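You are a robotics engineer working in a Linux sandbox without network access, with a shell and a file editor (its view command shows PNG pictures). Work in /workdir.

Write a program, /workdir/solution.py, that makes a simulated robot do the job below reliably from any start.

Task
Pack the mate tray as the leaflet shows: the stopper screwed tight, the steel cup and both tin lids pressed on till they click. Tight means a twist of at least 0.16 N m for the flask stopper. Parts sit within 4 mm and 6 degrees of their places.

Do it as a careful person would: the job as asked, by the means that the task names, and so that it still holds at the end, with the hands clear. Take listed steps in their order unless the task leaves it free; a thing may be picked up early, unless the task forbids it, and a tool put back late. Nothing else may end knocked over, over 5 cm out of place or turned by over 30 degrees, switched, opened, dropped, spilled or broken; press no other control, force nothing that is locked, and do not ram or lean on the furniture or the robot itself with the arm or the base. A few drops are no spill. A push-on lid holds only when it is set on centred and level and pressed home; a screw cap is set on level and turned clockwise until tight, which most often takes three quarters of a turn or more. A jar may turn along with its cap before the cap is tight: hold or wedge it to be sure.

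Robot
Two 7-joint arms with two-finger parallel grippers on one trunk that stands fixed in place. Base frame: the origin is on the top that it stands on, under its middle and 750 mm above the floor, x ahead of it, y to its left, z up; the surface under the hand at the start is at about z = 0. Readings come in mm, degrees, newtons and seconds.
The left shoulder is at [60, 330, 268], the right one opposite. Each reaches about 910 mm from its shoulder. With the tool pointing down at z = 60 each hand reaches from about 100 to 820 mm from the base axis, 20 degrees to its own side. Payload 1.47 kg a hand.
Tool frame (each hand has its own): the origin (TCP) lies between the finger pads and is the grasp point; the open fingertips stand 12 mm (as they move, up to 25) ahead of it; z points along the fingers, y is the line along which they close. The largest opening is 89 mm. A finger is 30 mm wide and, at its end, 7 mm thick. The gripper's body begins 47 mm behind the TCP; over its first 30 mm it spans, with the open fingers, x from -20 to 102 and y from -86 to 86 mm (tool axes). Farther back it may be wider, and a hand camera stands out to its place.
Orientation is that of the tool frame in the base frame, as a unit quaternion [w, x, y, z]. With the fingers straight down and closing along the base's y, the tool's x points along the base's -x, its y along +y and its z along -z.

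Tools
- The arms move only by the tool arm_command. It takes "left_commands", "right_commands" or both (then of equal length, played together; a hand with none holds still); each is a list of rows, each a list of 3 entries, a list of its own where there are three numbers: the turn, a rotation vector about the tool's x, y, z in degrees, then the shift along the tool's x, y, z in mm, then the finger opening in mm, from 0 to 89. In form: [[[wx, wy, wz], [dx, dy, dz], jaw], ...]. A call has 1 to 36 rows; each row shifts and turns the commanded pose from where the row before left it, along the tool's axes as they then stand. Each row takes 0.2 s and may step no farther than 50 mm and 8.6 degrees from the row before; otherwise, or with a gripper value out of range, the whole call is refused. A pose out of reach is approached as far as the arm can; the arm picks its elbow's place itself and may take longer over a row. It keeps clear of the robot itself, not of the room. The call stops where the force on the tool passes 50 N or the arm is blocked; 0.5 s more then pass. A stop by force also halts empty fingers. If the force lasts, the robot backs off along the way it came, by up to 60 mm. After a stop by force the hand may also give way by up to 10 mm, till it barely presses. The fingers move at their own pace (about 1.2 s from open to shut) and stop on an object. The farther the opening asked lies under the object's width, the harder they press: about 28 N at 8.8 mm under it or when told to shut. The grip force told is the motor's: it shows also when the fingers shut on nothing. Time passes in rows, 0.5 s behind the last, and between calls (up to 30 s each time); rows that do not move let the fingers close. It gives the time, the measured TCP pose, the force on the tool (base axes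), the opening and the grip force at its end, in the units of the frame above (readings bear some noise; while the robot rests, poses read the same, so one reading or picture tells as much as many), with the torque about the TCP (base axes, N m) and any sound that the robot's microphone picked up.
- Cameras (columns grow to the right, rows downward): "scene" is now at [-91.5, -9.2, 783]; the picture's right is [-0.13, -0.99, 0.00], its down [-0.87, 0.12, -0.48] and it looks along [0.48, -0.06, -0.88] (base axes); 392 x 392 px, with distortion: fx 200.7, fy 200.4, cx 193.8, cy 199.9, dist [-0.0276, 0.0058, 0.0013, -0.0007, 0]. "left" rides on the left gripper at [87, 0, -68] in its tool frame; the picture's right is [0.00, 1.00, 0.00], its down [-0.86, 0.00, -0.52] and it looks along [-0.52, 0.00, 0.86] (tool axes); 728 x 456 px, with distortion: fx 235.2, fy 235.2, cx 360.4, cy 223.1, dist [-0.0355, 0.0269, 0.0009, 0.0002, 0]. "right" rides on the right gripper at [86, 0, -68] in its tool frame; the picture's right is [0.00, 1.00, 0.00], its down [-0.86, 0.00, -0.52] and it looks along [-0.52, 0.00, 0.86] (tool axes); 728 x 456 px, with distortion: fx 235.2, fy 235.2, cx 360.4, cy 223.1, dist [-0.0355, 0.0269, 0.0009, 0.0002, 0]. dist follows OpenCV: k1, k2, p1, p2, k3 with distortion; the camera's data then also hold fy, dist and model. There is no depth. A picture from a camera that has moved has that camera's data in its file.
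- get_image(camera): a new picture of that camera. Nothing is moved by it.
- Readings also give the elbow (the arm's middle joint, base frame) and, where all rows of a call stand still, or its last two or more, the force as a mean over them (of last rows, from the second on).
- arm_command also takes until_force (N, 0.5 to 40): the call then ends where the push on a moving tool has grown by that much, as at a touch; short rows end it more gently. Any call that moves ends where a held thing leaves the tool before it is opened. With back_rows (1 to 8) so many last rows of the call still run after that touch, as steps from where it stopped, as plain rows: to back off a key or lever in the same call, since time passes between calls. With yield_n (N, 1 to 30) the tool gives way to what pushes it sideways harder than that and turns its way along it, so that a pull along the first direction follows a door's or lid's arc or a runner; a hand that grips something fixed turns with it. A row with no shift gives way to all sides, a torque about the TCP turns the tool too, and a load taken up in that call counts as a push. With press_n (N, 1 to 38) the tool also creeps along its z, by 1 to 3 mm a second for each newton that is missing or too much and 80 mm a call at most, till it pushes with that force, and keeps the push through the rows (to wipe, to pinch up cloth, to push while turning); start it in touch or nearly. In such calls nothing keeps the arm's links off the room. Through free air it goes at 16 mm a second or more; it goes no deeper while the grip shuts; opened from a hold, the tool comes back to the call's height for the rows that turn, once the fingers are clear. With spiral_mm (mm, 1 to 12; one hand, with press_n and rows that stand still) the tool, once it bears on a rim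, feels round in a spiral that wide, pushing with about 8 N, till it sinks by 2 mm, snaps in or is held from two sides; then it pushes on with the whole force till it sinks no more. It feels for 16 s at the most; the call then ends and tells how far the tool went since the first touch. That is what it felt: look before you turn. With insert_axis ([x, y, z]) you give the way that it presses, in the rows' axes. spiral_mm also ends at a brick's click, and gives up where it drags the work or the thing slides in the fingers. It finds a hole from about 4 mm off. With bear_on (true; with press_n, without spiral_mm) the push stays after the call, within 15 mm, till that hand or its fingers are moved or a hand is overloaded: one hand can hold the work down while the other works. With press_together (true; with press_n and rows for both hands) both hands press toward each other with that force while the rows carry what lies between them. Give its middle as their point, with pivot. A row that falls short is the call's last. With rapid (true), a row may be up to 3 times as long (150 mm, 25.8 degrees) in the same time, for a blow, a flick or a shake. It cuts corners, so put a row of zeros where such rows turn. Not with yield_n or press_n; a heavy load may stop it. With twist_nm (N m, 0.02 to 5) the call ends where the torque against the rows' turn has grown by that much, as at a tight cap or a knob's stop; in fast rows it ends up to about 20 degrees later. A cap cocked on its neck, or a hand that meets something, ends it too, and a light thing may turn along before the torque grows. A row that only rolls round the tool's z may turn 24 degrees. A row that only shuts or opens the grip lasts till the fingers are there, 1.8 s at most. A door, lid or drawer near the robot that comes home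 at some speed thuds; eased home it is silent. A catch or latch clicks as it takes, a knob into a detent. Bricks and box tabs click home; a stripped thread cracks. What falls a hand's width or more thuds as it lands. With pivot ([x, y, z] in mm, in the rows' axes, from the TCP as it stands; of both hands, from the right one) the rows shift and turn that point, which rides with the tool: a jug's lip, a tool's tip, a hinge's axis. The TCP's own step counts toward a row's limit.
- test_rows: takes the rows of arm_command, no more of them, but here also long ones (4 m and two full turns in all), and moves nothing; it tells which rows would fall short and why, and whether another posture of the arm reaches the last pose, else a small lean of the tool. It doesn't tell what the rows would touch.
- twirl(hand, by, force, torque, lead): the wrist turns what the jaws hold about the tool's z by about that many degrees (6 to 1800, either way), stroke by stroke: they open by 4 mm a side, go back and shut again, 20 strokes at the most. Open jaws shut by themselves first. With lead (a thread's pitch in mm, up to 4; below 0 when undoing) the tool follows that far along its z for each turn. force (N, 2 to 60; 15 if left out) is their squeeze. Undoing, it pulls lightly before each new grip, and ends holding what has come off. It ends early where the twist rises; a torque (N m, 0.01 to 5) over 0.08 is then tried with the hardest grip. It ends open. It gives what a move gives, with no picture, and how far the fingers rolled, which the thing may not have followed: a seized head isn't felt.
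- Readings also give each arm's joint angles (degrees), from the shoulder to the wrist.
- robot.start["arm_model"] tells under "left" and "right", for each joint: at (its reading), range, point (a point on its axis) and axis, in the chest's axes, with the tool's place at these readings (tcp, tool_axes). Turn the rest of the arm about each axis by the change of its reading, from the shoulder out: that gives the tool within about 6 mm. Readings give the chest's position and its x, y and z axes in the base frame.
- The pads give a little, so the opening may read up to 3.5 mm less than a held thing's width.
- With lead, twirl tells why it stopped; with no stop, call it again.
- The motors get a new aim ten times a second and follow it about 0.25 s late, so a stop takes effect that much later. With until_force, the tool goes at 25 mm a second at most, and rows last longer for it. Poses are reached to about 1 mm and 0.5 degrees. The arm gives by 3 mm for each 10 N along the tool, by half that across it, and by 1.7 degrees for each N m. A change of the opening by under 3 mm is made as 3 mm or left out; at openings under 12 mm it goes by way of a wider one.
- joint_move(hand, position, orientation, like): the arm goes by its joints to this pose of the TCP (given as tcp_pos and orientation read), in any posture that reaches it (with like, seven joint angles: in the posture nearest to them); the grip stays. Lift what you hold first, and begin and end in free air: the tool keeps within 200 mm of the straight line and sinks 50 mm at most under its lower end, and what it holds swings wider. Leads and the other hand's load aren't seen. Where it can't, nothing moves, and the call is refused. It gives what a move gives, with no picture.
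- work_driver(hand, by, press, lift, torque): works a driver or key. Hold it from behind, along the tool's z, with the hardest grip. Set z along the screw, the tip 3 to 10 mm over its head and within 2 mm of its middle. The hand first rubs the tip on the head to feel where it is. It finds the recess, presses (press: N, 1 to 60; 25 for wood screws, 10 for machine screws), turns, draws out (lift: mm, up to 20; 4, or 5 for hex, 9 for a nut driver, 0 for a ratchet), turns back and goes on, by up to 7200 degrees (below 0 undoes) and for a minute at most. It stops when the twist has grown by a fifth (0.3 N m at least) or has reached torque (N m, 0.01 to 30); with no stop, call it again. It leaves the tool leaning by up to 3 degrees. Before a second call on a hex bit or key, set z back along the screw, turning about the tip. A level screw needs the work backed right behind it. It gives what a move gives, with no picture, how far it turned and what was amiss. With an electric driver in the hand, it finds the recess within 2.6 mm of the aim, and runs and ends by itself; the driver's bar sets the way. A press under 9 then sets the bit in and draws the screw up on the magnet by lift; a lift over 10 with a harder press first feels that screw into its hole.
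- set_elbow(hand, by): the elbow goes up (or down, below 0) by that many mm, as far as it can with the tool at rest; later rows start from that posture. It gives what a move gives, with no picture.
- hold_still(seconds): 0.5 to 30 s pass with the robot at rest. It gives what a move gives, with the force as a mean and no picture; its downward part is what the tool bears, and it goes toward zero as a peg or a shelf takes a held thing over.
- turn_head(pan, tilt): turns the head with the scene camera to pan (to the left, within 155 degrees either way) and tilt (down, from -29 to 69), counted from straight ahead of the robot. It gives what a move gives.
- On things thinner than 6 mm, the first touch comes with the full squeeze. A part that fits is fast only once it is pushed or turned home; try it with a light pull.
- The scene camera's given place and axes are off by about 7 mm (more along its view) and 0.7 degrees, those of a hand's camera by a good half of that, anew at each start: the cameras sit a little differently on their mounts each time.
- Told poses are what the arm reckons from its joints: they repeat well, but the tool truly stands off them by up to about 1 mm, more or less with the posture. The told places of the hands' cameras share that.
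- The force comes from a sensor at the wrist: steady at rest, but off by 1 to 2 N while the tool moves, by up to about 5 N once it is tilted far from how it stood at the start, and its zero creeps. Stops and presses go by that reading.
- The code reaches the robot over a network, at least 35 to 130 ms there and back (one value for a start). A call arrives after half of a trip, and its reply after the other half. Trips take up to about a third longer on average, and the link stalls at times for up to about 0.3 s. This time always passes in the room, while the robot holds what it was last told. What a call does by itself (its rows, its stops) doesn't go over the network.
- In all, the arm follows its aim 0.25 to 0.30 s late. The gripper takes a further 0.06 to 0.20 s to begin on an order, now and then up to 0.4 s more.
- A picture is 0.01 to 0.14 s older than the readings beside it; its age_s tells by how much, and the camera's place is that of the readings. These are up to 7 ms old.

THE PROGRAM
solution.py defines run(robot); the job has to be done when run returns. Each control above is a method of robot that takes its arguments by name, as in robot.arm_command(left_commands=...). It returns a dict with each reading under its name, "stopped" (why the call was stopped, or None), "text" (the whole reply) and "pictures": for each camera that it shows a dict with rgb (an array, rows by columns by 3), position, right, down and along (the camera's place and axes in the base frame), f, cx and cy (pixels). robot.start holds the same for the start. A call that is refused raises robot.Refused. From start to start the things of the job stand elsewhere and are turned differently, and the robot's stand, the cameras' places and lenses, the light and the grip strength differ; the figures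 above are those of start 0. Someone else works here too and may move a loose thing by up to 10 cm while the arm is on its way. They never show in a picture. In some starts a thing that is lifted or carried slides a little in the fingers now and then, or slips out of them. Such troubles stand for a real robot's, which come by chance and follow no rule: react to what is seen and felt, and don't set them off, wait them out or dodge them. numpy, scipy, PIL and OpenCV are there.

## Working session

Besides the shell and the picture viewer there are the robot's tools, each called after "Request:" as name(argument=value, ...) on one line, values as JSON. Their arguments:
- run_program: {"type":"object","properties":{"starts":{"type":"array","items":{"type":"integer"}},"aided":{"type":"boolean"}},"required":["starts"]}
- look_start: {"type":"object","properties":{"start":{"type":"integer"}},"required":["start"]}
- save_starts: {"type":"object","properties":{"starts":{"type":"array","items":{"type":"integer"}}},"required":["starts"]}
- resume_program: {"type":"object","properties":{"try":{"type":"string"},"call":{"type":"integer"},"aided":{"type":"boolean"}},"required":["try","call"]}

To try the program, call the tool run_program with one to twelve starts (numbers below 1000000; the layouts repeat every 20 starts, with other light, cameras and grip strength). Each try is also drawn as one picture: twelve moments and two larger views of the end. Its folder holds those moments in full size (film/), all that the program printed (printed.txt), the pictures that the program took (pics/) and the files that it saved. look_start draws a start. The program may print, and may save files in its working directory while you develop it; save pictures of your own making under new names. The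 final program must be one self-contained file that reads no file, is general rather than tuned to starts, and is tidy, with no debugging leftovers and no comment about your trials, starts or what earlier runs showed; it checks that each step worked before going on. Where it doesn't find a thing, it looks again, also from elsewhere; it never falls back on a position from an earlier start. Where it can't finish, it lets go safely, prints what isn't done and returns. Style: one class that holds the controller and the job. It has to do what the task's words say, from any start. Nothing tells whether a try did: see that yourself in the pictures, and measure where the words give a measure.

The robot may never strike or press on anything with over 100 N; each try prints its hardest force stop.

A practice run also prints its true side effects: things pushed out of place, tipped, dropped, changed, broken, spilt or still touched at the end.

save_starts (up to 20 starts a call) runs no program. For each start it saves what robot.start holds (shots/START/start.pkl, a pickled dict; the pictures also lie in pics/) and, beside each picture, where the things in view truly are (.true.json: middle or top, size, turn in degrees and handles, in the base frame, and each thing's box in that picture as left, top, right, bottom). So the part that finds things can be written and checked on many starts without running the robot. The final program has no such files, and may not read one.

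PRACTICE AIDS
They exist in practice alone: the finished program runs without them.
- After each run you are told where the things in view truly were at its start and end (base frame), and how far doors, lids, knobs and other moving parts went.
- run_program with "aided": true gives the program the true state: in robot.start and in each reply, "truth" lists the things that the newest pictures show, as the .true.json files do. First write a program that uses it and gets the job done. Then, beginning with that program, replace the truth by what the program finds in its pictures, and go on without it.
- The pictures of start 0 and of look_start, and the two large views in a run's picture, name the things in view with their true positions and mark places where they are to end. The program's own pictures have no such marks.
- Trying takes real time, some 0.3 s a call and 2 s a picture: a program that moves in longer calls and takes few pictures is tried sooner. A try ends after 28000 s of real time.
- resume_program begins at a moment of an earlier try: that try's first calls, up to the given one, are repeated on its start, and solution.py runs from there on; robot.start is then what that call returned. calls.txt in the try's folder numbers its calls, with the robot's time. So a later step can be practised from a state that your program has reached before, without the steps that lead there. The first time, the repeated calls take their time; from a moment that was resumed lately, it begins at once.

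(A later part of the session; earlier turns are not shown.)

```bash
cd /workdir; cat src/7_job.py
```

```text
    # ------------------------------------------------------------ handling

    def feel_down(self, hand, stages, force, **options):
        """Goes down by stages of (depth, mm a row) till the push has grown by that force."""
        down, rows = self.tool(hand)[:3, :3].T @ (0, 0, -1), []
        for depth, step in stages:
            count = int(np.ceil(depth / step))
            rows += [[[0, 0, 0], (down * depth / max(count, 1)).tolist(), self.jaws[hand]]] * count
        return self.play(hand, rows, until_force=force, **options)

    def lean(self, hand, force):
        """Bears down harder by that force, without being pushed aside; tells the force reached."""
        give = give_of(self.arms[hand], self.angles(hand))
        self.head_for(hand, pose(*-force * give) @ self.aims[hand], 4.0)
        return self.now[f"{hand}_ft_force"][2]

    def holds(self, hand, width):
        self.set_jaws(hand, SHUT)
        return abs(self.now[f"{hand}_opening"] - width) < 3

    def reach_for(self, name, hand, grip, opening):
        """Closes in on a thing, looking at it on the way."""
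        def over(height):
            return raised(righted(name, self.places[name]) @ grip, height)

        def check():
            if lean_of(self.places[name]) < 35:  # a fallen part has just had a close look
                self.confirm([self.look(hand)], name)

        self.attempt = hand, over(0)
        self.travel(hand, self.aloft(hand, over(HOVER + 10), None))
        self.jaws[hand] = opening
        check()
        self.creep(hand, over(HOVER))
        check()
        self.settle(hand, over(HOVER))
        self.creep(hand, over(0))
        check()

    def take(self, plan):
        """Grips a part as planned and lifts it."""
        name, hand, grip = plan.name, plan.hand, inverse(plan.pose)
        if "divider" in name:
            self.attempt = hand, self.places[name] @ grip
            self.confirm(self.views_of(hand, self.places[name]), name, 8.0)
        self.reach_for(name, hand, grip, plan.jaw)
        if not self.holds(hand, plan.width):
            raise RuntimeError(f"the fingers didn't get the {name}")
        self.seats.pop(name, None)
        source = righted(name, self.places.pop(name))
        x, _, z = (inverse(self.tool(hand)) @ source - plan.pose)[:3, 3]
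        self.held = Record(name=name, hand=hand, pose=pose(x, 0, z) @ plan.pose, width=plan.width,
                           rest=source if lean_of(plan.pose @ DOWN) > 55 else None, seat=None, tried=False)
        self.move(hand, raised(self.aims[hand], HOVER), 12)

    def hand_over(self, plan):
        """Passes the held part to the other hand."""
        name, giver, taker = self.held.name, self.held.hand, plan.taking.hand
        giving, taking = plan.place @ inverse(self.held.pose), plan.place @ inverse(plan.taking.pose)
        self.held.tried = True
        self.travel(giver, giving)
        self.set_jaws(taker, plan.taking.jaw)
        self.swing_to(taker, taking @ pose(z=-STANDOFF))
        try:
            self.creep(taker, taking)
            if not self.holds(taker, plan.taking.width):
                raise RuntimeError(f"the {taker} hand didn't get the {name}")
        except RuntimeError:
            self.set_jaws(taker, plan.taking.jaw)
            self.move(taker, taking @ pose(z=-STANDOFF), 15)
            raise
        self.set_jaws(giver, plan.giving.jaw)
        self.held = Record(name=name, hand=taker, pose=plan.taking.pose, width=plan.taking.width,
                           rest=None, seat=None, tried=False)
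        self.attempt = taker, taking
        self.move(giver, giving @ pose(z=-STANDOFF), 15)

    def push(self, plan):
        """Pushes a fallen part along with shut fingers."""
        hand = plan.hand
        self.attempt = hand, plan.first
        self.travel(hand, raised(plan.first, HOVER))
        self.set_jaws(hand, SHUT)
        self.creep(hand, plan.first)
        self.head_for(hand, plan.last, 4.0, until_force=6)
        self.move(hand, raised(self.aims[hand], HOVER), 15)
        self.set_jaws(hand, OPEN)

    def leave(self, host, seat):
        """Notes that the held part now sits in a host."""
        self.seats[self.held.name] = host, seat
        self.places[self.held.name], self.held = self.places[host] @ seat, None

    def withdraw(self, hand, opening):
        self.set_jaws(hand, opening)
        self.move(hand, raised(self.aims[hand], HOVER), 15)

    def set_down(self, place):
        """Sets the held part on the table."""
        name, hand = self.held.name, self.held.hand
        self.attempt = hand, place @ inverse(self.held.pose)
        self.travel(hand, self.aloft(hand, raised(place @ inverse(self.held.pose), 30), self.held))
        self.measure_held(self.look(hand))
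        self.creep(hand, raised(place @ inverse(self.held.pose), 30))
        self.feel_down(hand, [(40, 1.5)], 4)
        opening = min(self.held.width + 22, OPEN)
        self.places[name], self.held = place, None
        self.withdraw(hand, opening)

    def sink(self, home, depth):
        """Feels the held part down toward the tool's home pose; tells whether it got there."""
        name, hand = self.held.name, self.held.hand

        def height():
            return self.tool(hand)[2, 3] - home[2, 3]

        if "divider" in name and self.feel_down(hand, [(min(14, height() - 4), 1.2)], 5, yield_n=1):
            return False
        for leaning in (False, True):
            if leaning and "divider" in name and height() > 30:
                break
            if leaning:
                self.lean(hand, 8)
                self.lean(hand, -8)
            slow = np.clip(height() - depth + 8, 0, max(height() - 4, 0))
            self.feel_down(hand, [(slow, 1.2), (height() - 4 - slow, 4), (16, 1.5)], 3)
            if height() < SEATED.get(name, min(13, depth - 3)):
                return True
        return False

    def insert(self, host, seat, depth):
        """Lines the held part up over its seat in the host, and feels it in."""
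        name, hand = self.held.name, self.held.hand

        def over(height):
            return raised(self.places[host] @ seat @ inverse(self.held.pose), height)

        def line_up():
            view = self.look(hand)
            if not self.measure_held(view):
                raise RuntimeError(f"the {name} doesn't sit in the fingers as it should")
            self.confirm([view], host)
            if self.stance(hand, over(0)) is None or self.room(over(0), self.held.width + 9) < 0:
                self.held.tried = True
                raise RuntimeError(f"the {name} can't be put in as it is held")

        self.attempt, self.clicked = (hand, over(0)), False
        self.travel(hand, self.aloft(hand, over(depth + 25), self.held))
        line_up()
        self.creep(hand, over(depth + 12))
        for x, y in SLOT_OFFSETS if "divider" in name else OFFSETS:
            line_up()
            self.settle(hand, pose(*over(0)[:3, :2] @ (x, y)) @ over(depth + 7))
            if self.sink(over(0), depth):
                break
            if "divider" in name:  # if it was stopped over the rim, it has slid down in the fingers
                self.held.pose = self.held.pose @ pose(z=min(over(depth)[2, 3] - self.tool(hand)[2, 3], 0))
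            self.move(hand, at_height(self.aims[hand], over(depth + 12)[2, 3]), 10)
        else:
            self.held.tried = True
            raise RuntimeError(f"the {name} doesn't go into the {host}")
        if name not in SEATED or name == "cup":
            self.lean(hand, 9)
            self.lean(hand, -9)

    def set_aside(self):
        """Sets the held part on a free spot, or, if it was picked up lying, back where it lay."""
        load, self.efforts = self.held, {}
        if load.rest is not None:
            return self.set_down(load.rest)
        for spot in self.free_spots(load.name):
            goal, cost = self.best_goal(load, [spot @ pose(rz=turn) for turn in range(0, 360, 15)])
            if cost < np.inf:
                return self.set_down(goal)
        raise RuntimeError(f"there is no room to set the {load.name} down")

    def put_back(self):
        """Puts the held part into its holder if it has one, or else sets it aside."""
        load, self.efforts = self.held, {}
        if load.name not in HOLDERS or load.rest is not None:
            return self.set_aside()
        host, seat, depth = HOLDERS[load.name]
        goal, cost = self.best_goal(load, [self.places[host] @ seat @ pose(rz=turn)
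                                           for turn in range(0, 360, 180 if "divider" in load.name else 15)])
        if cost == np.inf:
            return self.set_aside()
        seat = inverse(self.places[host]) @ goal
        self.insert(host, seat, depth)
        self.leave(host, seat)
        return self.withdraw(load.hand, SHAPES[load.name].jaw)

    def touch_top(self, hand, name):
        """Sets the shut fingertips on a packed part; tells how far it stands over its place."""
        top = self.places[name][:3, 3] + (0, 0, SHAPES[name].high[2] + finger_reach(SHUT))
        self.set_jaws(hand, SHUT)
        self.settle(hand, pose_from(top + (0, 0, 14), self.tool(hand)[:3, :3].T))
        self.feel_down(hand, [(22, 1.5)], 3)
        return self.tool(hand)[2, 3] - top[2]

    def press_on(self, hand, name):
        """Presses on a lid or the cup, harder and harder, till it clicks."""
        self.touch_top(hand, name)
        rest, force = self.aims[hand], 0.0
        for _ in range(8):
            force = self.lean(hand, min(10, 47 - force))
            if self.clicked or force > 45.5:
                break
        self.head_for(hand, rest, 5.0)
        self.move(hand, raised(rest, 30), 15)
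        if not self.clicked:
            raise RuntimeError(f"the {name} didn't click")

    def free_turn(self, hand, hold):
        """The first and last angle of the longest stroke that the hand has room for about a pose."""
        limits = []
        for direction in (-10, 10):
            limit, wrist = 0, angles_for(self.arms[hand], hold)[6]
            while abs(limit) < 170:
                tool = hold @ pose(rz=limit + direction)
                angles = self.stance(hand, tool)
                if (angles is None or abs(angles[6] - wrist) > 30 or self.elbow_room(hand, tool) < 20
                        or self.room(tool, 50, None, "stopper") < 3):
                    break
                limit, wrist = limit + direction, angles[6]
            limits.append(limit)
        return max(limits[0], limits[1] - 170), limits[1]

    def twist(self, hand, angle, force, turn_step, torque):
        """Turns the stopper while pressing the flask down, so that the flask can't turn along.

        Tells whether the torque was reached.
        """
        self.lean(hand, force)
        torque -= min(self.now[f"{hand}_ft_torque"][2], 0.05)
        goal = self.aims[hand] @ pose(z=angle * 3 / 360, rz=angle)
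        stopped = self.head_for(hand, goal, 5.0, turn_step, twist_nm=torque)
        if not stopped:
            self.lean(hand, -force)
        return "torque" in str(stopped)

    def regrip(self, hand, tool):
        self.set_jaws(hand, SHAPES["stopper"].width + 10)
        self.move(hand, tool, turn_step=24)
        self.settle(hand, tool)
        if not self.holds(hand, SHAPES["stopper"].width):
            raise RuntimeError("the fingers lost the stopper")

    def screw(self, hand):
        """Runs the stopper down its thread by strokes, then tightens it."""
        hold = at_height(self.tool(hand), self.places["flask"][2, 3] + 183)
        first, last = self.free_turn(hand, hold)
        seated = last > 20 and self.twist(hand, last, 22, 10, 0.15)
        for _ in range(1300 // max(last - first, 40)):
            self.regrip(hand, hold @ pose(rz=first))
            if seated:
                break
            seated = self.twist(hand, last - first, 22, 10, 0.15)
        for force in (28, 38):
            if self.twist(hand, min(last - first, 60), force, 2.5, 0.33):
                return
            self.regrip(hand, hold @ pose(rz=first))
        raise RuntimeError("the stopper didn't get tight")

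    # ------------------------------------------------------------ the job

    def is_in_place(self, name):
        return name in self.seats and self.seats[name][0] == STEPS[name][0]

    def pick_up_fallen(self, name):
        """Gets a fallen part upright into a hand, or else moves it to where that can be done."""
        if plan := self.plan_handover(name):
            self.take(plan.giving)
            self.hand_over(plan)
            self.efforts = {}
            goal, cost = self.best_goal(self.held, self.homes(name, True))
            if cost > 12:
                goal, cost = self.best_goal(self.held, self.homes(name, False))
            return goal if cost < np.inf else self.put_back()
        if plan := self.plan_removal(name):
            self.take(plan)
            self.set_down(plan.goal)
        elif plan := self.plan_push(name):
            self.push(plan)
        else:
            raise RuntimeError(f"neither hand can get hold of the {name}")
        del self.places[name]
        self.take_stock(plan.hand, name, self.tool(plan.hand))
        return None

    def fetch(self, name):
        """Takes a part with a grip that can pack it; if need be, it is first moved or stood up."""
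        for _ in range(4):
            self.efforts = {}
            plan, goal = self.plan_packing(name, self.places[name]), None
            relay = self.plan_relay(name) if plan is None or plan.cost > 12 else None
            if relay and (plan is None or relay.cost < plan.cost - 4):
                self.take(relay)
                self.set_down(relay.goal)
            elif plan:
                self.take(plan)
                goal = plan.goal
            else:
                goal = self.pick_up_fallen(name)
            if goal is not None:
                self.held.seat = inverse(self.places[STEPS[name][0]]) @ goal
                return
        raise RuntimeError(f"neither hand can fetch the {name}")

    def stow(self, name):
        """Puts the held part into its place, fastens it and checks it."""
        (host, _, depth), hand, seat = STEPS[name], self.held.hand, self.held.seat
        self.insert(host, seat, depth)
        self.leave(host, seat)
        if name == "stopper":
            return self.tighten(hand)
        self.withdraw(hand, SHAPES[name].width + 9)
        self.confirm([self.look(hand)], name)
        if host != "tray":
            self.press_on(hand, name)

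    def tighten(self, hand):
        """Screws down the stopper, on which the hand's fingers lie, and checks it."""
        self.screw(hand)
        self.withdraw(hand, SHAPES["stopper"].width + 9)
        if self.touch_top(hand, "stopper") > 3:
            raise RuntimeError("the stopper isn't down on its seat")

    def finish(self, name):
        """Carries a part's step on from where it stands."""
        if not self.is_in_place(name) or STEPS[name][0] != "tray" and name != "stopper" and not self.clicked:
            if not self.held:
                self.fetch(name)
            self.stow(name)
        elif name == "stopper":
            self.efforts = {}
            plan = self.best_transfer(name, self.places[name], [self.places[name]], (0,))
            if plan is None:
                raise RuntimeError("neither hand can reach the stopper")
            self.reach_for("flask", plan.hand, self.seats[name][1] @ inverse(plan.pose), plan.jaw)
            self.regrip(plan.hand, self.aims[plan.hand])
            self.tighten(plan.hand)

    def get_clear(self):
        """Lifts the working hand after a mishap; tells where that happened."""
        hand, spot = self.attempt
        self.settle(hand, self.tool(hand))
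        if not self.held:
            self.set_jaws(hand, min(self.now[f"{hand}_opening"] + 9, OPEN))
        elif not self.holds(hand, self.held.width):
            spot, self.held = self.scene()[self.held.name], None
            self.set_jaws(hand, 30)
        self.rise(hand)
        return hand, spot

    def take_stock(self, hand, name, spot):
        """Looks where things are now; a held part is put back if it is in the way of that, or of no use as it is held."""
        views, missing = self.look_again(hand, name, spot)
        needed = {name, STEPS[name][0]}.intersection(missing)
        if self.held and (needed or self.held.tried or self.held.seat is None):
            self.put_back()
        elif self.held:
            self.held.tried = True
        self.seek(views, missing, needed, astray=True)

    def recover(self, name):
        self.failures.append(self.attempt)
        hand, spot = self.get_clear()
        self.take_stock(hand, name, spot)

    def pack(self, name):
        """Does one step of the leaflet; tells whether it worked."""
        for attempt in range(ATTEMPTS):
            try:
                if attempt:
                    self.recover(name)
                self.finish(name)
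                self.packed.append(name)
                return True
            except RuntimeError as trouble:
                self.report(trouble)
        return False

    def report(self, trouble):
        print(f"Trouble: {trouble}.")

    def clear_away(self):
        """Sets down what is held, and takes both hands away."""
        for let_go in (self.put_back, self.set_aside, self.set_aside):
            try:
                if len(self.packed) < len(STEPS) and self.attempt:
                    self.get_clear()
                if self.held:
                    let_go()
                for hand in OTHER:
                    self.park(hand)
                return
            except RuntimeError as trouble:
                self.report(trouble)

    def run(self):
        try:
            self.survey()
            for name in STEPS:
                if not self.pack(name):
                    break
        except RuntimeError as trouble:
            self.report(trouble)
        self.clear_away()
        left = [name for name in STEPS if name not in self.packed]
        print(f"Not packed: {', '.join(left)}." if left else "The tray is packed.")


def run(robot):
    MateTrayPacker(robot).run()
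```

```bash
cd /workdir; sed -n 300,370p src/6_robot.py; cat tools/res.sh; cut -c1-200 runs/043_start92/log.txt | grep -v '^find' | head -120
```

```text
                    with suppress(Refusal):
                        self.travel(hand, tool)
                        views.append(self.look(hand))
                        break
        return views

    def overview(self, radius, turn):
        """Pictures of the whole table."""
        views = []
        for hand, arm in self.arms.items():
            self.set_jaws(hand, OPEN)
            for bearing in (-55, -15, 25, 60):
                self.travel(hand, around(arm, bearing * arm.side, radius, 335, turn))
                views.append(self.look(hand))
            self.tables.setdefault(hand, table_colour(views[-4:]))
        return views

    def spots_of(self, name, fallen):
        """The coloured spots of a thing and of what stands out of it."""
        spots = {colour: points for colour, points in SHAPES[name].spots.items() if colour != "table" or not fallen}
        for part, place in list(self.with_contents(name, pose()).items())[1:]:
            colour, points = next(iter(SHAPES[part].spots.items()))
            points = np.c_[apply(place, points[:, :3]), points[:, 3:] @ place[:3, :3].T]
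            points = points[points[:, 2] > SHAPES[name].high[2] + 2]
            if len(points):
                spots.setdefault(colour, points)
        return spots

    def sightings(self, views, name, area, fallen):
        """The places where the pictures may show a thing, each with its scores for colours and edges."""
        spots, scene, own = self.spots_of(name, fallen), self.scene(), self.with_contents(name, pose())
        others = {other: place for other, place in scene.items() if other not in own}
        masked = {"leaflet", "carton", *STEPS} if fallen else {"leaflet"}
        known = {other: place for other, place in others.items()
                 if other in masked or not SHAPES[other].spots or next(iter(spots)) in SHAPES[other].spots}
        supports = {other: place for other, place in others.items() if SHAPES[other].edges}
        middle, turns = SHAPES[name].middle, [pose()]
        if name == "tray" or fallen and len(spots) == 1:  # its colours don't tell which way round it is
            turns.append(pose(rz=180) if name == "tray" else pose(*2 * middle, rx=180))
        heights = height_map(others) if fallen else None
        poses, scores = search(views, self.tables, name, spots, area, known, heights)
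        for found, colours in zip(poses, scores):
            if not (self.calibrated and SHAPES[name].edges):
                yield Record(place=found, colours=colours, edges=1.0)
            elif colours > max(0.75 * scores.max(), 0.4):
                for turn, level in product(turns, {True, not fallen}):
                    place = levelled(name, found @ turn, heights) if fallen and level else found @ turn
                    places = {**scene, **self.with_contents(name, place)}
                    glossy = name == "straw" and lean_of(place) > 35  # its gleam would be taken for its edges
                    edges = colours ** 2 if glossy else refine(views, name, places, level)
                    if fallen:
                        edges *= resting(name, places[name], supports) * (1 if level else 0.9)
                        edges *= 1 if lean_of(places[name]) < 35 else 0.9
                    yield Record(place=places[name], colours=colours, edges=edges)

    def likeliest(self, views, name, area, fallen):
        """The best sighting of a thing, or None."""
        if name in HOLDERS:
            host, seat, _ = HOLDERS[name]
            places = {**self.scene(), name: self.places[host] @ seat}
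            edges = refine(views, name, places, True)
            found = [Record(place=places[name], colours=edges, edges=edges)]
        else:
            found = list(self.sightings(views, name, area, False))
        if fallen and not any(each.edges > 0.7 for each in found):
            found += [each for each in self.sightings(views, name, area, True)
                      if name in HOLDERS or lean_of(each.place) > 10 or each.place[2, 3] > 6]
        return max((each for each in found if each.colours > 0.43), key=lambda each: each.colours * each.edges,
                   default=None)

    def find(self, views, name, area=WHOLE_TABLE, astray=False):
#!/bin/bash
# res.sh runprefix : drop-test summary
for r in /workdir/runs/$1*; do echo "### $(basename $r)"; grep -aE "^DROP|^RESULT|TROUBLE|find result|HANDOVER|NUDGE|PLAN|^END|Error" $r/log.txt | grep -av "test drop" | sed 's/TROUBLE [a-z]* *[a-z]* the/! /; s/, /,/g; s/find result/f/; s/; the commanded pose.*//; s/^ *//' | cut -c1-${W:-120}; done
RESUME recover316
KEEP recover0 call 0
   #1 611.5 joint l   [-190.8, 689.6, 334.9] F [0.1, 0.3, -0.7] Tz 0.01 o 29.7   [-120, -8, -4, 108, -1, 80, 0]
   #2 612.8 arm_c l 1  [-192.2, 689.5, 334.8] F [0.1, 0.0, -0.6] Tz 0.0 o 38.7   
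   #3 616.0 joint r   [350.2, -692.0, 280.9] F [0.5, 0.0, -0.2] Tz 0.01 o 0.0   [-48, -3, -2, 111, 0, 72, -60]
   #4 619.0 joint r   [-191.7, -691.3, 334.3] F [0.3, -0.2, 0.1] Tz 0.0 o 0.0   [-120, -8, -5, 108, -1, 80, 0]
   #5 622.4 joint l   [380.6, 620.8, 279.1] F [0.0, 0.8, -0.5] Tz 0.0 o 38.7   [-40, -9, -2, 118, 0, 71, 0]
   #6 624.9 joint l   [375.3, 57.5, 225.5] F [0.4, 0.4, -0.8] Tz -0.02 o 38.7   [39, -10, 2, 128, 0, 62, 0]
   #9 630.2 joint l   [376.6, 56.8, 225.0] F [0.0, 0.3, -0.5] Tz 0.0 o 38.7   [41, -9, 0, 128, 0, 62, -120]
   #12 637.2 joint l   [376.1, 56.4, 224.8] F [0.0, 0.1, -0.6] Tz 0.0 o 38.7   [36, -9, 4, 128, 1, 62, 119]
  measure tray look 2 moved [0.1, -0.1, -0.0, 0.0, -0.0, 0.1] seen 865 share 0.96 vs truth ([0.3, -1.6, 0.0], 0)
  measure flask look 2 moved [-0.8, 0.3, -0.0, 0.0, -0.0, -0.0] seen 57 share 0.68 vs truth ([0.2, -1.2, -0.0], 0)
  measure block look 2 moved [0.9, 0.6, 0.0, -0.0, -0.0, -0.1] seen 119 share 0.74 vs truth ([0.1, -2.0, 0.0], 0)
  measure stand look 2 moved [0.2, 0.3, -0.0, 0.0, -0.0, -0.1] seen 1052 share 0.85 vs truth ([0.3, -1.4, -0.0], -1)
  measure yerba lid look 2 moved [3.7, 2.3, 3.8, -0.4, -0.2, 0.4] seen 115 share 0.19 vs truth ([119.1, -58.7, 1.2], 'tilt 138/146')
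  measure stopper look 2 moved [-0.3, 0.3, 0.0, -0.0, -0.0, 0.0] seen 189 share 0.71 vs truth ([0.5, -0.9, 0.0], 0)
  measure cup look 2 moved [-0.4, -0.7, 0.0, 0.0, -0.0, -0.0] seen 77 share 0.68 vs truth ([-0.4, -4.3, -0.0], 0)
== yerba lid 638.3
KEEP yerba lid call 14
  NUDGE right [ 525. -206.   62.] [ 510. -108.   62.]
   #15 671.7 joint l   [382.3, 619.3, 279.0] F [0.1, 0.2, -0.4] Tz 0.0 o 38.7   [-42, -9, 0, 118, 0, 71, 60]
   #16 674.8 joint l   [-192.8, 690.5, 334.3] F [0.4, 0.6, -0.2] Tz 0.01 o 38.7   [-121, -8, -4, 108, -1, 80, 0]
   #17 678.0 joint r   [325.7, -711.4, 283.4] F [0.0, 0.3, 0.0] Tz 0.01 o 0.0   [-51, 5, -5, 101, 1, 83, 47]
   #18 680.9 joint r   [524.9, -207.5, 225.4] F [0.2, -0.2, 0.2] Tz 0.0 o 0.0   [14, 17, 0, 94, 2, 87, 95]
   #19 682.9 arm_c r 3  [525.3, -206.4, 122.1] F [0.3, -0.2, -0.2] Tz -0.01 o 0.0   
   #20 683.8 arm_c r 1  [525.4, -206.6, 122.1] F [0.4, 0.0, -0.2] Tz 0.0 o 0.0   
   #21 687.0 arm_c r 13 {'until_force': 5} [525.4, -206.4, 62.2] F [0.0, 0.1, -0.1] Tz 0.01 o 0.0   
   #22 692.9 arm_c r 26 {'until_force': 6} [509.5, -109.1, 62.6] F [-0.2, -0.1, 0.1] Tz 0.0 o 0.0   
   #23 694.4 arm_c r 4  [509.6, -109.0, 122.9] F [0.0, 0.6, -0.1] Tz 0.03 o 0.0   
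   #24 696.4 arm_c r 1  [509.7, -109.0, 122.7] F [-0.1, 0.6, 0.0] Tz 0.03 o 88.8   
   #25 697.7 arm_c r 3  [509.7, -110.5, 225.2] F [-0.4, -0.4, -0.5] Tz -0.01 o 88.8   
   #26 700.9 joint r   [510.1, -109.2, 225.8] F [-0.1, -0.2, 0.2] Tz 0.01 o 88.8   [23, 6, 4, 110, -1, 64, 0]
   #29 705.7 joint r   [510.0, -108.8, 225.5] F [0.0, 0.2, -0.1] Tz 0.01 o 88.8   [27, 6, -1, 110, 0, 64, 120]
   #32 713.2 joint r   [509.9, -108.9, 225.4] F [-0.1, 0.6, 0.2] Tz 0.01 o 88.8   [24, 6, 3, 110, 0, 64, -120]
  find yerba lid standing look 5 [('0.77 0.29', ([-1.5, -2.1, -2.0], 'tilt 0/146'))]
  find yerba lid fallen look 5 [('0.87 0.08', ([3.5, -0.2, 11.2], 'tilt 13/146')), ('0.87 0.27', ([-1.1, -1.7, -2.0], 'tilt 0/146')), ('0.87 0.49', ([-1.0, 0.6, -3.7], 'tilt 159/146')), ('0.87 0.45', 
   #35 721.6 joint r   [396.9, -109.0, 225.2] F [-0.2, 0.1, 0.1] Tz 0.01 o 88.8   [31, -12, 2, 131, 0, 62, 0]
   #38 726.1 joint r   [397.0, -108.9, 225.4] F [0.2, 0.4, -0.4] Tz 0.01 o 88.8   [31, -12, 2, 131, 0, 62, 120]
   #41 733.0 joint r   [396.8, -109.0, 225.4] F [-0.1, -0.2, -0.1] Tz 0.01 o 88.8   [34, -12, -1, 131, 0, 62, -120]
  find yerba lid standing look 8 [('0.83 0.30', ([0.4, -1.7, -2.0], 'tilt 0/146'))]
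  find yerba lid fallen look 8 [('0.88 0.03', ([3.7, 0.1, 12.7], 'tilt 9/146')), ('0.88 0.28', ([0.3, -2.0, -2.0], 'tilt 0/146')), ('0.88 0.26', ([-1.3, 0.5, -4.5], 'tilt 159/146')), ('0.88 0.43', ([2
  find result yerba lid True ([6.9, 0.7, 10.3], 'tilt 38/146')
  measure tray look 8 moved [-0.5, 1.2, -0.0, -0.0, 0.0, 0.2] seen 1366 share 0.91 vs truth ([-0.4, -0.5, 0.0], 0)
  measure flask look 8 moved [-1.3, 2.1, -0.0, 0.0, 0.0, -0.0] seen 76 share 1.00 vs truth ([-1.1, 0.9, -0.0], 0)
  measure block look 8 moved [-1.3, -0.7, -0.0, 0.0, -0.0, 0.1] seen 504 share 0.79 vs truth ([-0.7, -0.9, 0.0], 0)
  measure stand look 8 moved [-0.8, -0.3, -0.0, 0.0, -0.0, -0.2] seen 984 share 0.85 vs truth ([-0.5, -1.0, -0.0], -1)
  measure stopper look 8 moved [-1.4, 0.8, -0.0, -0.0, -0.0, 0.0] seen 285 share 0.79 vs truth ([-0.9, -0.0, 0.0], 0)
  measure cup look 8 moved [0.6, 2.7, 0.0, -0.0, 0.0, 0.0] seen 74 share 0.70 vs truth ([0.3, -1.6, -0.0], 0)
  PLAN yerba lid left cost 5.7 lean 15 grip 53 [ 388. -111.   15.]
   #44 758.0 joint r   [355.8, -635.9, 280.9] F [0.4, 0.0, -0.1] Tz 0.01 o 88.8   [-41, -10, -4, 119, -1, 71, -60]
   #45 761.2 joint r   [-192.1, -690.7, 334.9] F [0.0, 0.3, -0.2] Tz 0.01 o 88.8   [-120, -7, -5, 107, -1, 80, 1]
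   #46 764.4 joint l   [461.0, 624.5, 282.2] F [0.0, 0.6, -0.6] Tz 0.0 o 38.7   [-48, 2, 15, 107, -9, 69, 39]
   #47 767.5 joint l   [383.4, -111.5, 225.1] F [0.7, 0.3, -0.3] Tz 0.0 o 38.7   [57, 11, 2, 106, -17, 58, 76]
   #48 773.9 arm_c l 29 {'until_force': 5} [385.7, -110.6, 84.5] F [0.6, 0.3, -0.4] Tz 0.0 o 72.9   
   #49 774.8 joint l   [383.6, -111.1, 84.4] F [0.2, 0.5, -0.3] Tz 0.0 o 72.9   [57, 22, 0, 115, -22, 39, 83]
   #50 777.8 arm_c l 12 {'until_force': 5} [383.8, -111.0, 25.2] F [0.4, 0.5, -0.1] Tz 0.0 o 72.9   
   #51 779.8 arm_c l 1  [383.8, -111.3, 25.6] F [0.5, 0.3, -0.1] Tz 0.0 o 56.7   
   #52 781.5 arm_c l 5  [384.0, -110.7, 85.2] F [0.4, 0.1, -0.6] Tz 0.02 o 56.7   
   #53 783.1 arm_c l 5  [383.3, -110.6, 227.7] F [0.3, 0.4, -0.8] Tz 0.0 o 56.7   
   #54 786.9 joint l   [186.9, -39.9, 227.4] F [-0.1, 0.3, -0.6] Tz 0.02 o 56.7   [65, -20, 0, 140, 16, 54, -70]
  held yerba lid look 9 moved [-0.0, 0.5, -0.1, -0.0, -0.0, -0.0] True vs truth ([-4.5, -5.6, 10.5], 'tilt 38/146')
  SLIDE yerba lid [-21.7  -8.6  28. ] tilt 146 call 57
   #57 796.4 arm_c l 34 {'until_force': 5} [188.0, -39.8, 58.9] F [0.2, 0.2, -0.5] Tz 0.01 o 26.4 stopped in row 34 (left hand): the held thing left the tool  
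TROUBLE yerba lid the left hand fell short: stopped in row 34 (left hand): the held thing left the tool; the commanded pose is now the measured one
KEEP recover57 call 57
  SLIDE yerba lid [  2.7 -17.1  -5.6] tilt 168 call 58
   #58 797.3 joint l   [187.9, -39.8, 58.7] F [0.2, 0.3, -0.2] Tz 0.0 o 2.4   [68, 1, 0, 150, 33, 24, -87]
   #59 798.1 arm_c l 1  [187.9, -39.9, 58.8] F [0.2, 0.3, -0.3] Tz 0.0 o 2.4   
  SHIFT yerba lid [213.0, -49.0, 21.0] 63.0 -> [211.0, -43.0, 14.0] 64.0 tilt 180
   #60 799.4 arm_c l 1  [187.9, -39.9, 58.8] F [0.2, 0.3, -0.3] Tz 0.0 o 30.0   
   #61 801.0 arm_c l 5  [187.9, -39.1, 224.9] F [0.3, 0.5, -0.3] Tz 0.01 o 30.0   
   #62 803.3 joint l   [185.2, -43.7, 225.4] F [0.5, 0.6, -0.5] Tz 0.01 o 30.0   [69, -14, 3, 132, 1, 62, -1]
   #65 807.8 joint l   [185.4, -42.9, 224.5] F [0.4, 0.3, -0.3] Tz 0.0 o 30.0   [71, -14, 0, 132, 0, 62, -120]
   #68 814.7 joint l   [185.4, -43.0, 224.9] F [0.1, 0.6, -0.2] Tz 0.0 o 30.0   [68, -14, 3, 132, 1, 62, 119]
  find yerba lid standing look 12 [('0.82 0.39', ([5.0, -2.9, -1.0], 'tilt 0/180')), ('0.65 0.32', ([235.7, -228.4, -1.0], 'tilt 0/180')), ('0.64 0.41', ([243.5, -240.3, -1.0], 'tilt 0/180')), ('0.62 
  find yerba lid fallen look 12 [('0.88 0.09', ([1.4, -1.8, 10.3], 'tilt 8/180')), ('0.88 0.41', ([5.1, -2.8, -1.0], 'tilt 0/180')), ('0.88 0.24', ([-0.8, -1.9, -4.8], 'tilt 169/180')), ('0.88 0.32', 
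   #71 823.3 joint l   [436.5, 518.7, 279.8] F [0.3, 0.5, -0.4] Tz -0.01 o 30.0   [-28, -11, 1, 120, 1, 71, 59]
   #72 826.8 joint l   [-191.5, 690.6, 335.5] F [0.4, 0.4, -0.3] Tz 0.0 o 30.0   [-119, -8, -5, 108, -1, 80, 0]
   #73 830.3 joint r   [389.1, -530.2, 284.6] F [-0.1, 0.3, -0.3] Tz 0.01 o 88.8   [-29, -18, -2, 126, 0, 72, 0]
   #74 832.9 joint r   [210.6, -43.7, 225.3] F [0.6, 0.6, 0.3] Tz 0.0 o 88.8   [62, -29, 0, 144, 0, 64, 0]
   #77 838.2 joint r   [211.2, -42.9, 224.7] F [-0.3, 0.1, -0.2] Tz 0.01 o 88.8   [58, -29, 4, 144, 2, 64, 118]
   #80 845.1 joint r   [210.8, -43.4, 224.6] F [0.3, -0.2, -0.1] Tz 0.01 o 88.8   [63, -29, -1, 144, 0, 64, -120]
  find yerba lid standing look 15 [('0.87 0.32', ([0.3, -2.1, -1.0], 'tilt 0/180'))]
  find yerba lid fallen look 15 [('0.89 0.07', ([0.9, -1.4, 10.4], 'tilt 8/180')), ('0.89 0.31', ([0.2, -2.1, -1.0], 'tilt 0/180')), ('0.89 0.25', ([-1.1, -1.9, -4.4], 'tilt 169/180')), ('0.89 0.29', 
  find result yerba lid True ([-4.9, -1.0, 11.1], 'tilt 28/180')
  measure tray look 15 moved [0.2, -0.8, -0.0, 0.0, 0.0, 0.0] seen 1131 share 0.75 vs truth ([-0.1, -1.2, 0.0], 0)
  measure flask look 15 moved [0.1, 0.2, 0.0, 0.0, 0.0, -0.0] seen 60 share 0.68 vs truth ([-1.0, 1.2, -0.0], 0)
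  measure block look 15 moved [0.7, 0.1, 0.0, 0.0, 0.0, 0.2] seen 223 share 0.78 vs truth ([-0.5, -1.6, 0.0], 0)
  measure stand look 15 moved [0.2, -0.6, 0.0, -0.0, -0.0, 0.1] seen 1588 share 0.82 vs truth ([-0.9, -1.5, -0.0], -1)
  measure stopper look 15 moved [0.6, -0.6, 0.0, -0.0, -0.0, -0.0] seen 518 share 0.70 vs truth ([-0.3, -0.6, 0.0], 0)
  measure cup look 15 moved [-0.9, -1.8, 0.0, 0.0, -0.0, -0.0] seen 156 share 0.72 vs truth ([-0.7, -3.4, -0.0], 0)
  PLAN yerba lid right cost 3.3 lean 28 grip 0 [212. -45.  14.]
   #83 859.1 joint r   [194.0, -42.4, 224.8] F [-0.1, -0.1, -0.2] Tz 0.02 o 88.8   [82, -31, 1, 149, -30, 66, 89]
  measure yerba lid look 16 moved [-0.1, -0.6, 0.1, -1.5, 0.9, 3.4] seen 113 share 0.40 vs truth ([-5.1, -0.9, 11.1], 'tilt 28/180')
   #86 865.9 arm_c r 24 {'until_force': 5} [193.3, -42.9, 107.8] F [0.2, -0.2, -0.1] Tz 0.03 o 39.9   
  measure yerba lid look 17 moved [0.4, -0.8, 0.4, 0.2, -0.1, -0.6] seen 104 share 0.36 vs truth ([-5.9, -0.2, 11.1], 'tilt 28/180')
   #89 868.2 joint r   [193.1, -41.7, 109.2] F [0.1, -0.4, -0.5] Tz 0.04 o 39.9   [79, -18, 1, 160, -41, 44, 100]
  SHIFT yerba lid [211.0, -43.0, 14.0] 64.0 -> [213.0, -44.0, 14.0] 64.0 tilt 172
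   #90 871.5 arm_c r 12 {'until_force': 5} [193.0, -41.6, 52.7] F [0.1, 0.2, -0.6] Tz 0.0 o 39.9 stopped in row 12 (right hand): touch  
TROUBLE yerba lid the right hand fell short: stopped in row 12 (right hand): the force on the tool changed by as much as was asked; the commanded pose now lies on the row's line, as far along as the t
KEEP recover90 call 90
   #91 872.4 joint r   [192.9, -41.7, 52.7] F [0.2, 0.0, -0.6] Tz 0.02 o 39.9   [74, -6, 2, 160, -53, 35, 112]
  SHIFT yerba lid [213.0, -44.0, 14.0] 64.0 -> [214.0, -46.0, 14.0] 64.0 tilt 180
   #92 873.5 arm_c r 1  [192.9, -41.7, 52.7] F [0.1, 0.2, -0.7] Tz 0.0 o 48.9   
   #93 875.1 arm_c r 5  [191.9, -42.0, 225.1] F [-0.2, 0.0, -0.4] Tz 0.01 o 48.9   
   #94 877.7 joint r   [194.0, -42.6, 224.5] F [-0.1, -0.1, -0.5] Tz 0.01 o 48.9   [64, -30, 1, 145, 1, 65, -1]
   #97 882.3 joint r   [193.4, -42.4, 224.5] F [0.2, 0.0, -0.2] Tz 0.01 o 48.9   [64, -30, 1, 145, 1, 65, 119]
   #100 889.1 joint r   [193.5, -42.0, 224.6] F [-0.1, 0.2, -0.3] Tz 0.01 o 48.9   [65, -30, 0, 145, 0, 65, -120]
  measure tray look 20 moved [-0.0, 0.3, -0.0, -0.0, 0.0, -0.1] seen 512 share 0.83 vs truth ([-0.1, -0.9, 0.0], 0)
  measure flask look 20 moved [-0.2, 0.3, -0.0, 0.0, 0.0, 0.0] seen 122 share 0.91 vs truth ([-1.2, 1.4, -0.0], 0)
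  measure block look 20 moved [-0.3, 0.4, 0.0, 0.0, -0.0, -0.0] seen 115 share 0.94 vs truth ([-0.1, -1.2, 0.0], 0)
  measure stand look 20 moved [-0.9, 0.1, -0.0, 0.0, 0.0, 0.0] seen 855 share 0.87 vs truth ([-1.3, -0.7, -0.0], -1)
  measure yerba lid look 20 moved [-1.8, 3.7, -1.8, -1.5, 0.9, 3.3] seen 331 share 0.50 vs truth ([-5.3, -0.2, 11.1], 'tilt 28/180')
  measure stopper look 20 moved [-0.2, 0.4, -0.0, 0.0, 0.0, 0.0] seen 261 share 0.82 vs truth ([-0.6, -0.3, 0.0], 0)
  measure cup look 20 moved [0.0, 0.0, 0.0, -0.0, 0.0, -0.0] seen 0 share 0.00 vs truth ([-0.7, -3.4, -0.0], 0)
  PLAN yerba lid left cost 3.4 lean 28 grip 0 [215. -46.  14.]
   #103 894.7 joint r   [390.2, -520.4, 285.6] F [0.2, 0.2, -0.2] Tz 0.01 o 48.9   [-28, -19, -2, 126, 0, 72, -60]
   #104 897.4 joint r   [-193.0, -690.4, 335.1] F [-0.7, -0.1, -0.2] Tz 0.01 o 48.9   [-120, -8, -4, 108, -1, 80, 1]
   #105 900.6 joint l   [267.5, 702.9, 294.5] F [-0.1, 0.1, -0.2] Tz -0.01 o 30.0   [-52, -10, -3, 118, -11, 73, 29]
   #106 902.9 joint l   [473.3, 300.2, 258.3] F [-0.2, 0.4, -0.2] Tz -0.01 o 30.0   [15, -13, -1, 128, -22, 66, 57]
```

View /workdir/runs/043_start92/film.png

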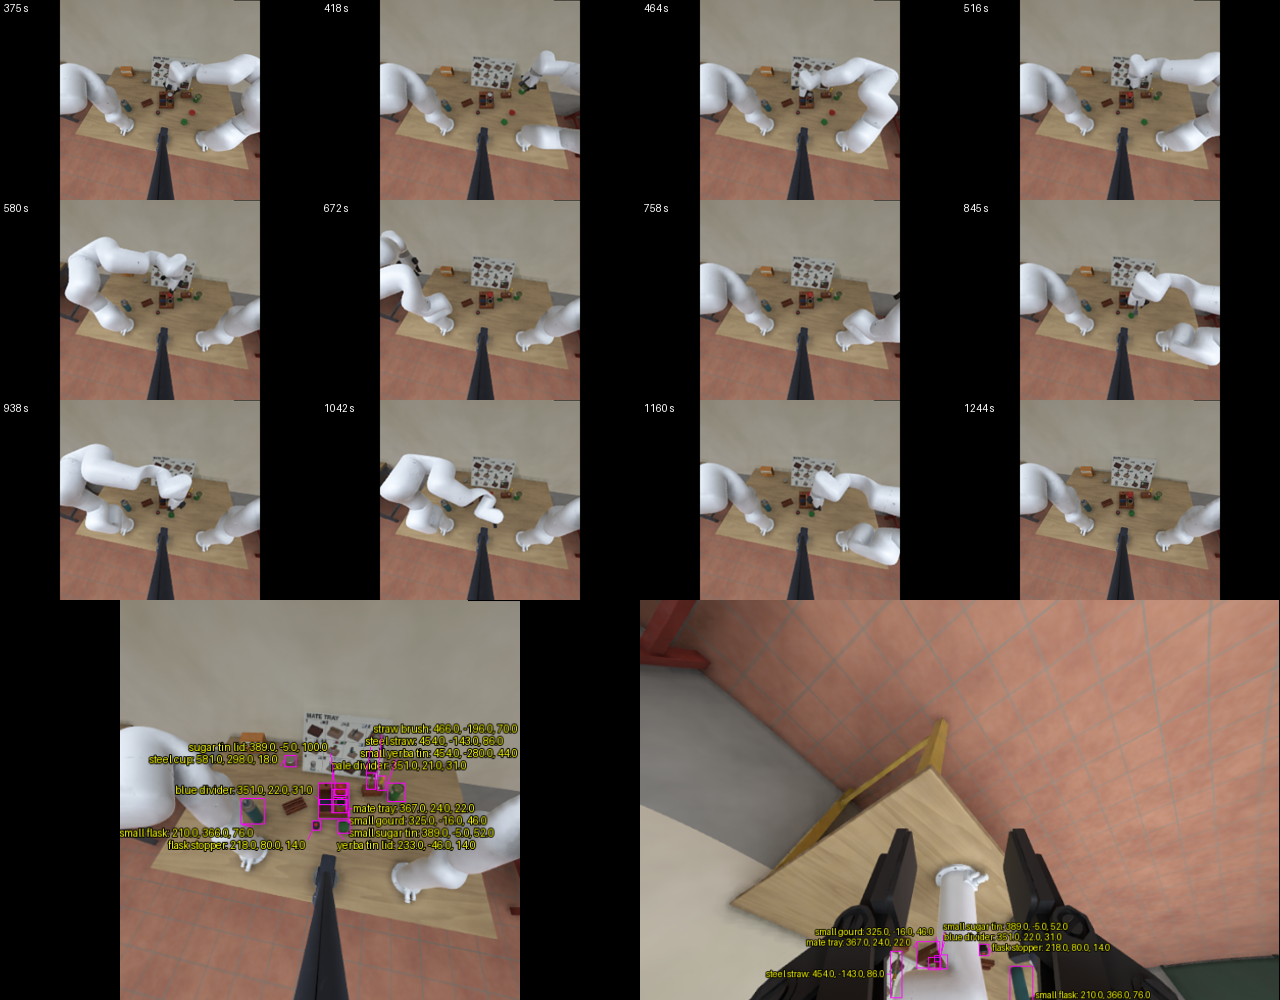

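```bash
cd /workdir; grep -an "==\|TROUBLE\|SLIDE\|SHIFT\|KEEP" runs/039_start92/log.txt | cut -c1-220 | head -60
```

```text
29:== pale divider 104.1
30:KEEP pale divider call 54
61:== blue divider 196.7
62:KEEP blue divider call 91
94:== gourd 261.3
95:KEEP gourd call 129
122:== sugar tin 318.0
123:KEEP sugar tin call 157
153:== yerba tin 375.0
154:KEEP yerba tin call 188
166:  SLIDE yerba tin [ -5.  -93.5 196.3] tilt 5 call 202
168:TROUBLE yerba tin the right hand fell short: stopped in row 4 (right hand): the held thing left the tool; the commanded pose is now the measured one
169:KEEP recover202 call 202
170:  SLIDE yerba tin [ 2.2 26.6  4.2] tilt 0 call 203
213:== sugar lid 467.9
214:KEEP sugar lid call 241
247:== yerba lid 520.9
248:KEEP yerba lid call 274
264:  SLIDE yerba lid [-169.3  231.9  192.3] tilt 108 call 292
266:TROUBLE yerba lid the left arm was stopped: stopped (left hand): the held thing left the tool; the commanded pose is now the measured one
267:KEEP recover292 call 292
268:  SLIDE yerba lid [186.5 -41.6  -2. ] tilt 90 call 293
270:  SLIDE yerba lid [-9.4 28.9 14.5] tilt 146 call 294
293:TROUBLE yerba lid neither hand can get hold of the yerba lid
294:KEEP recover316 call 316
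310:TROUBLE yerba lid neither hand can get hold of the yerba lid
311:KEEP recover330 call 330
324:TROUBLE yerba lid neither hand can get hold of the yerba lid
325:KEEP recover341 call 341
338:TROUBLE yerba lid neither hand can get hold of the yerba lid
339:KEEP recover352 call 352
352:TROUBLE yerba lid neither hand can get hold of the yerba lid
```

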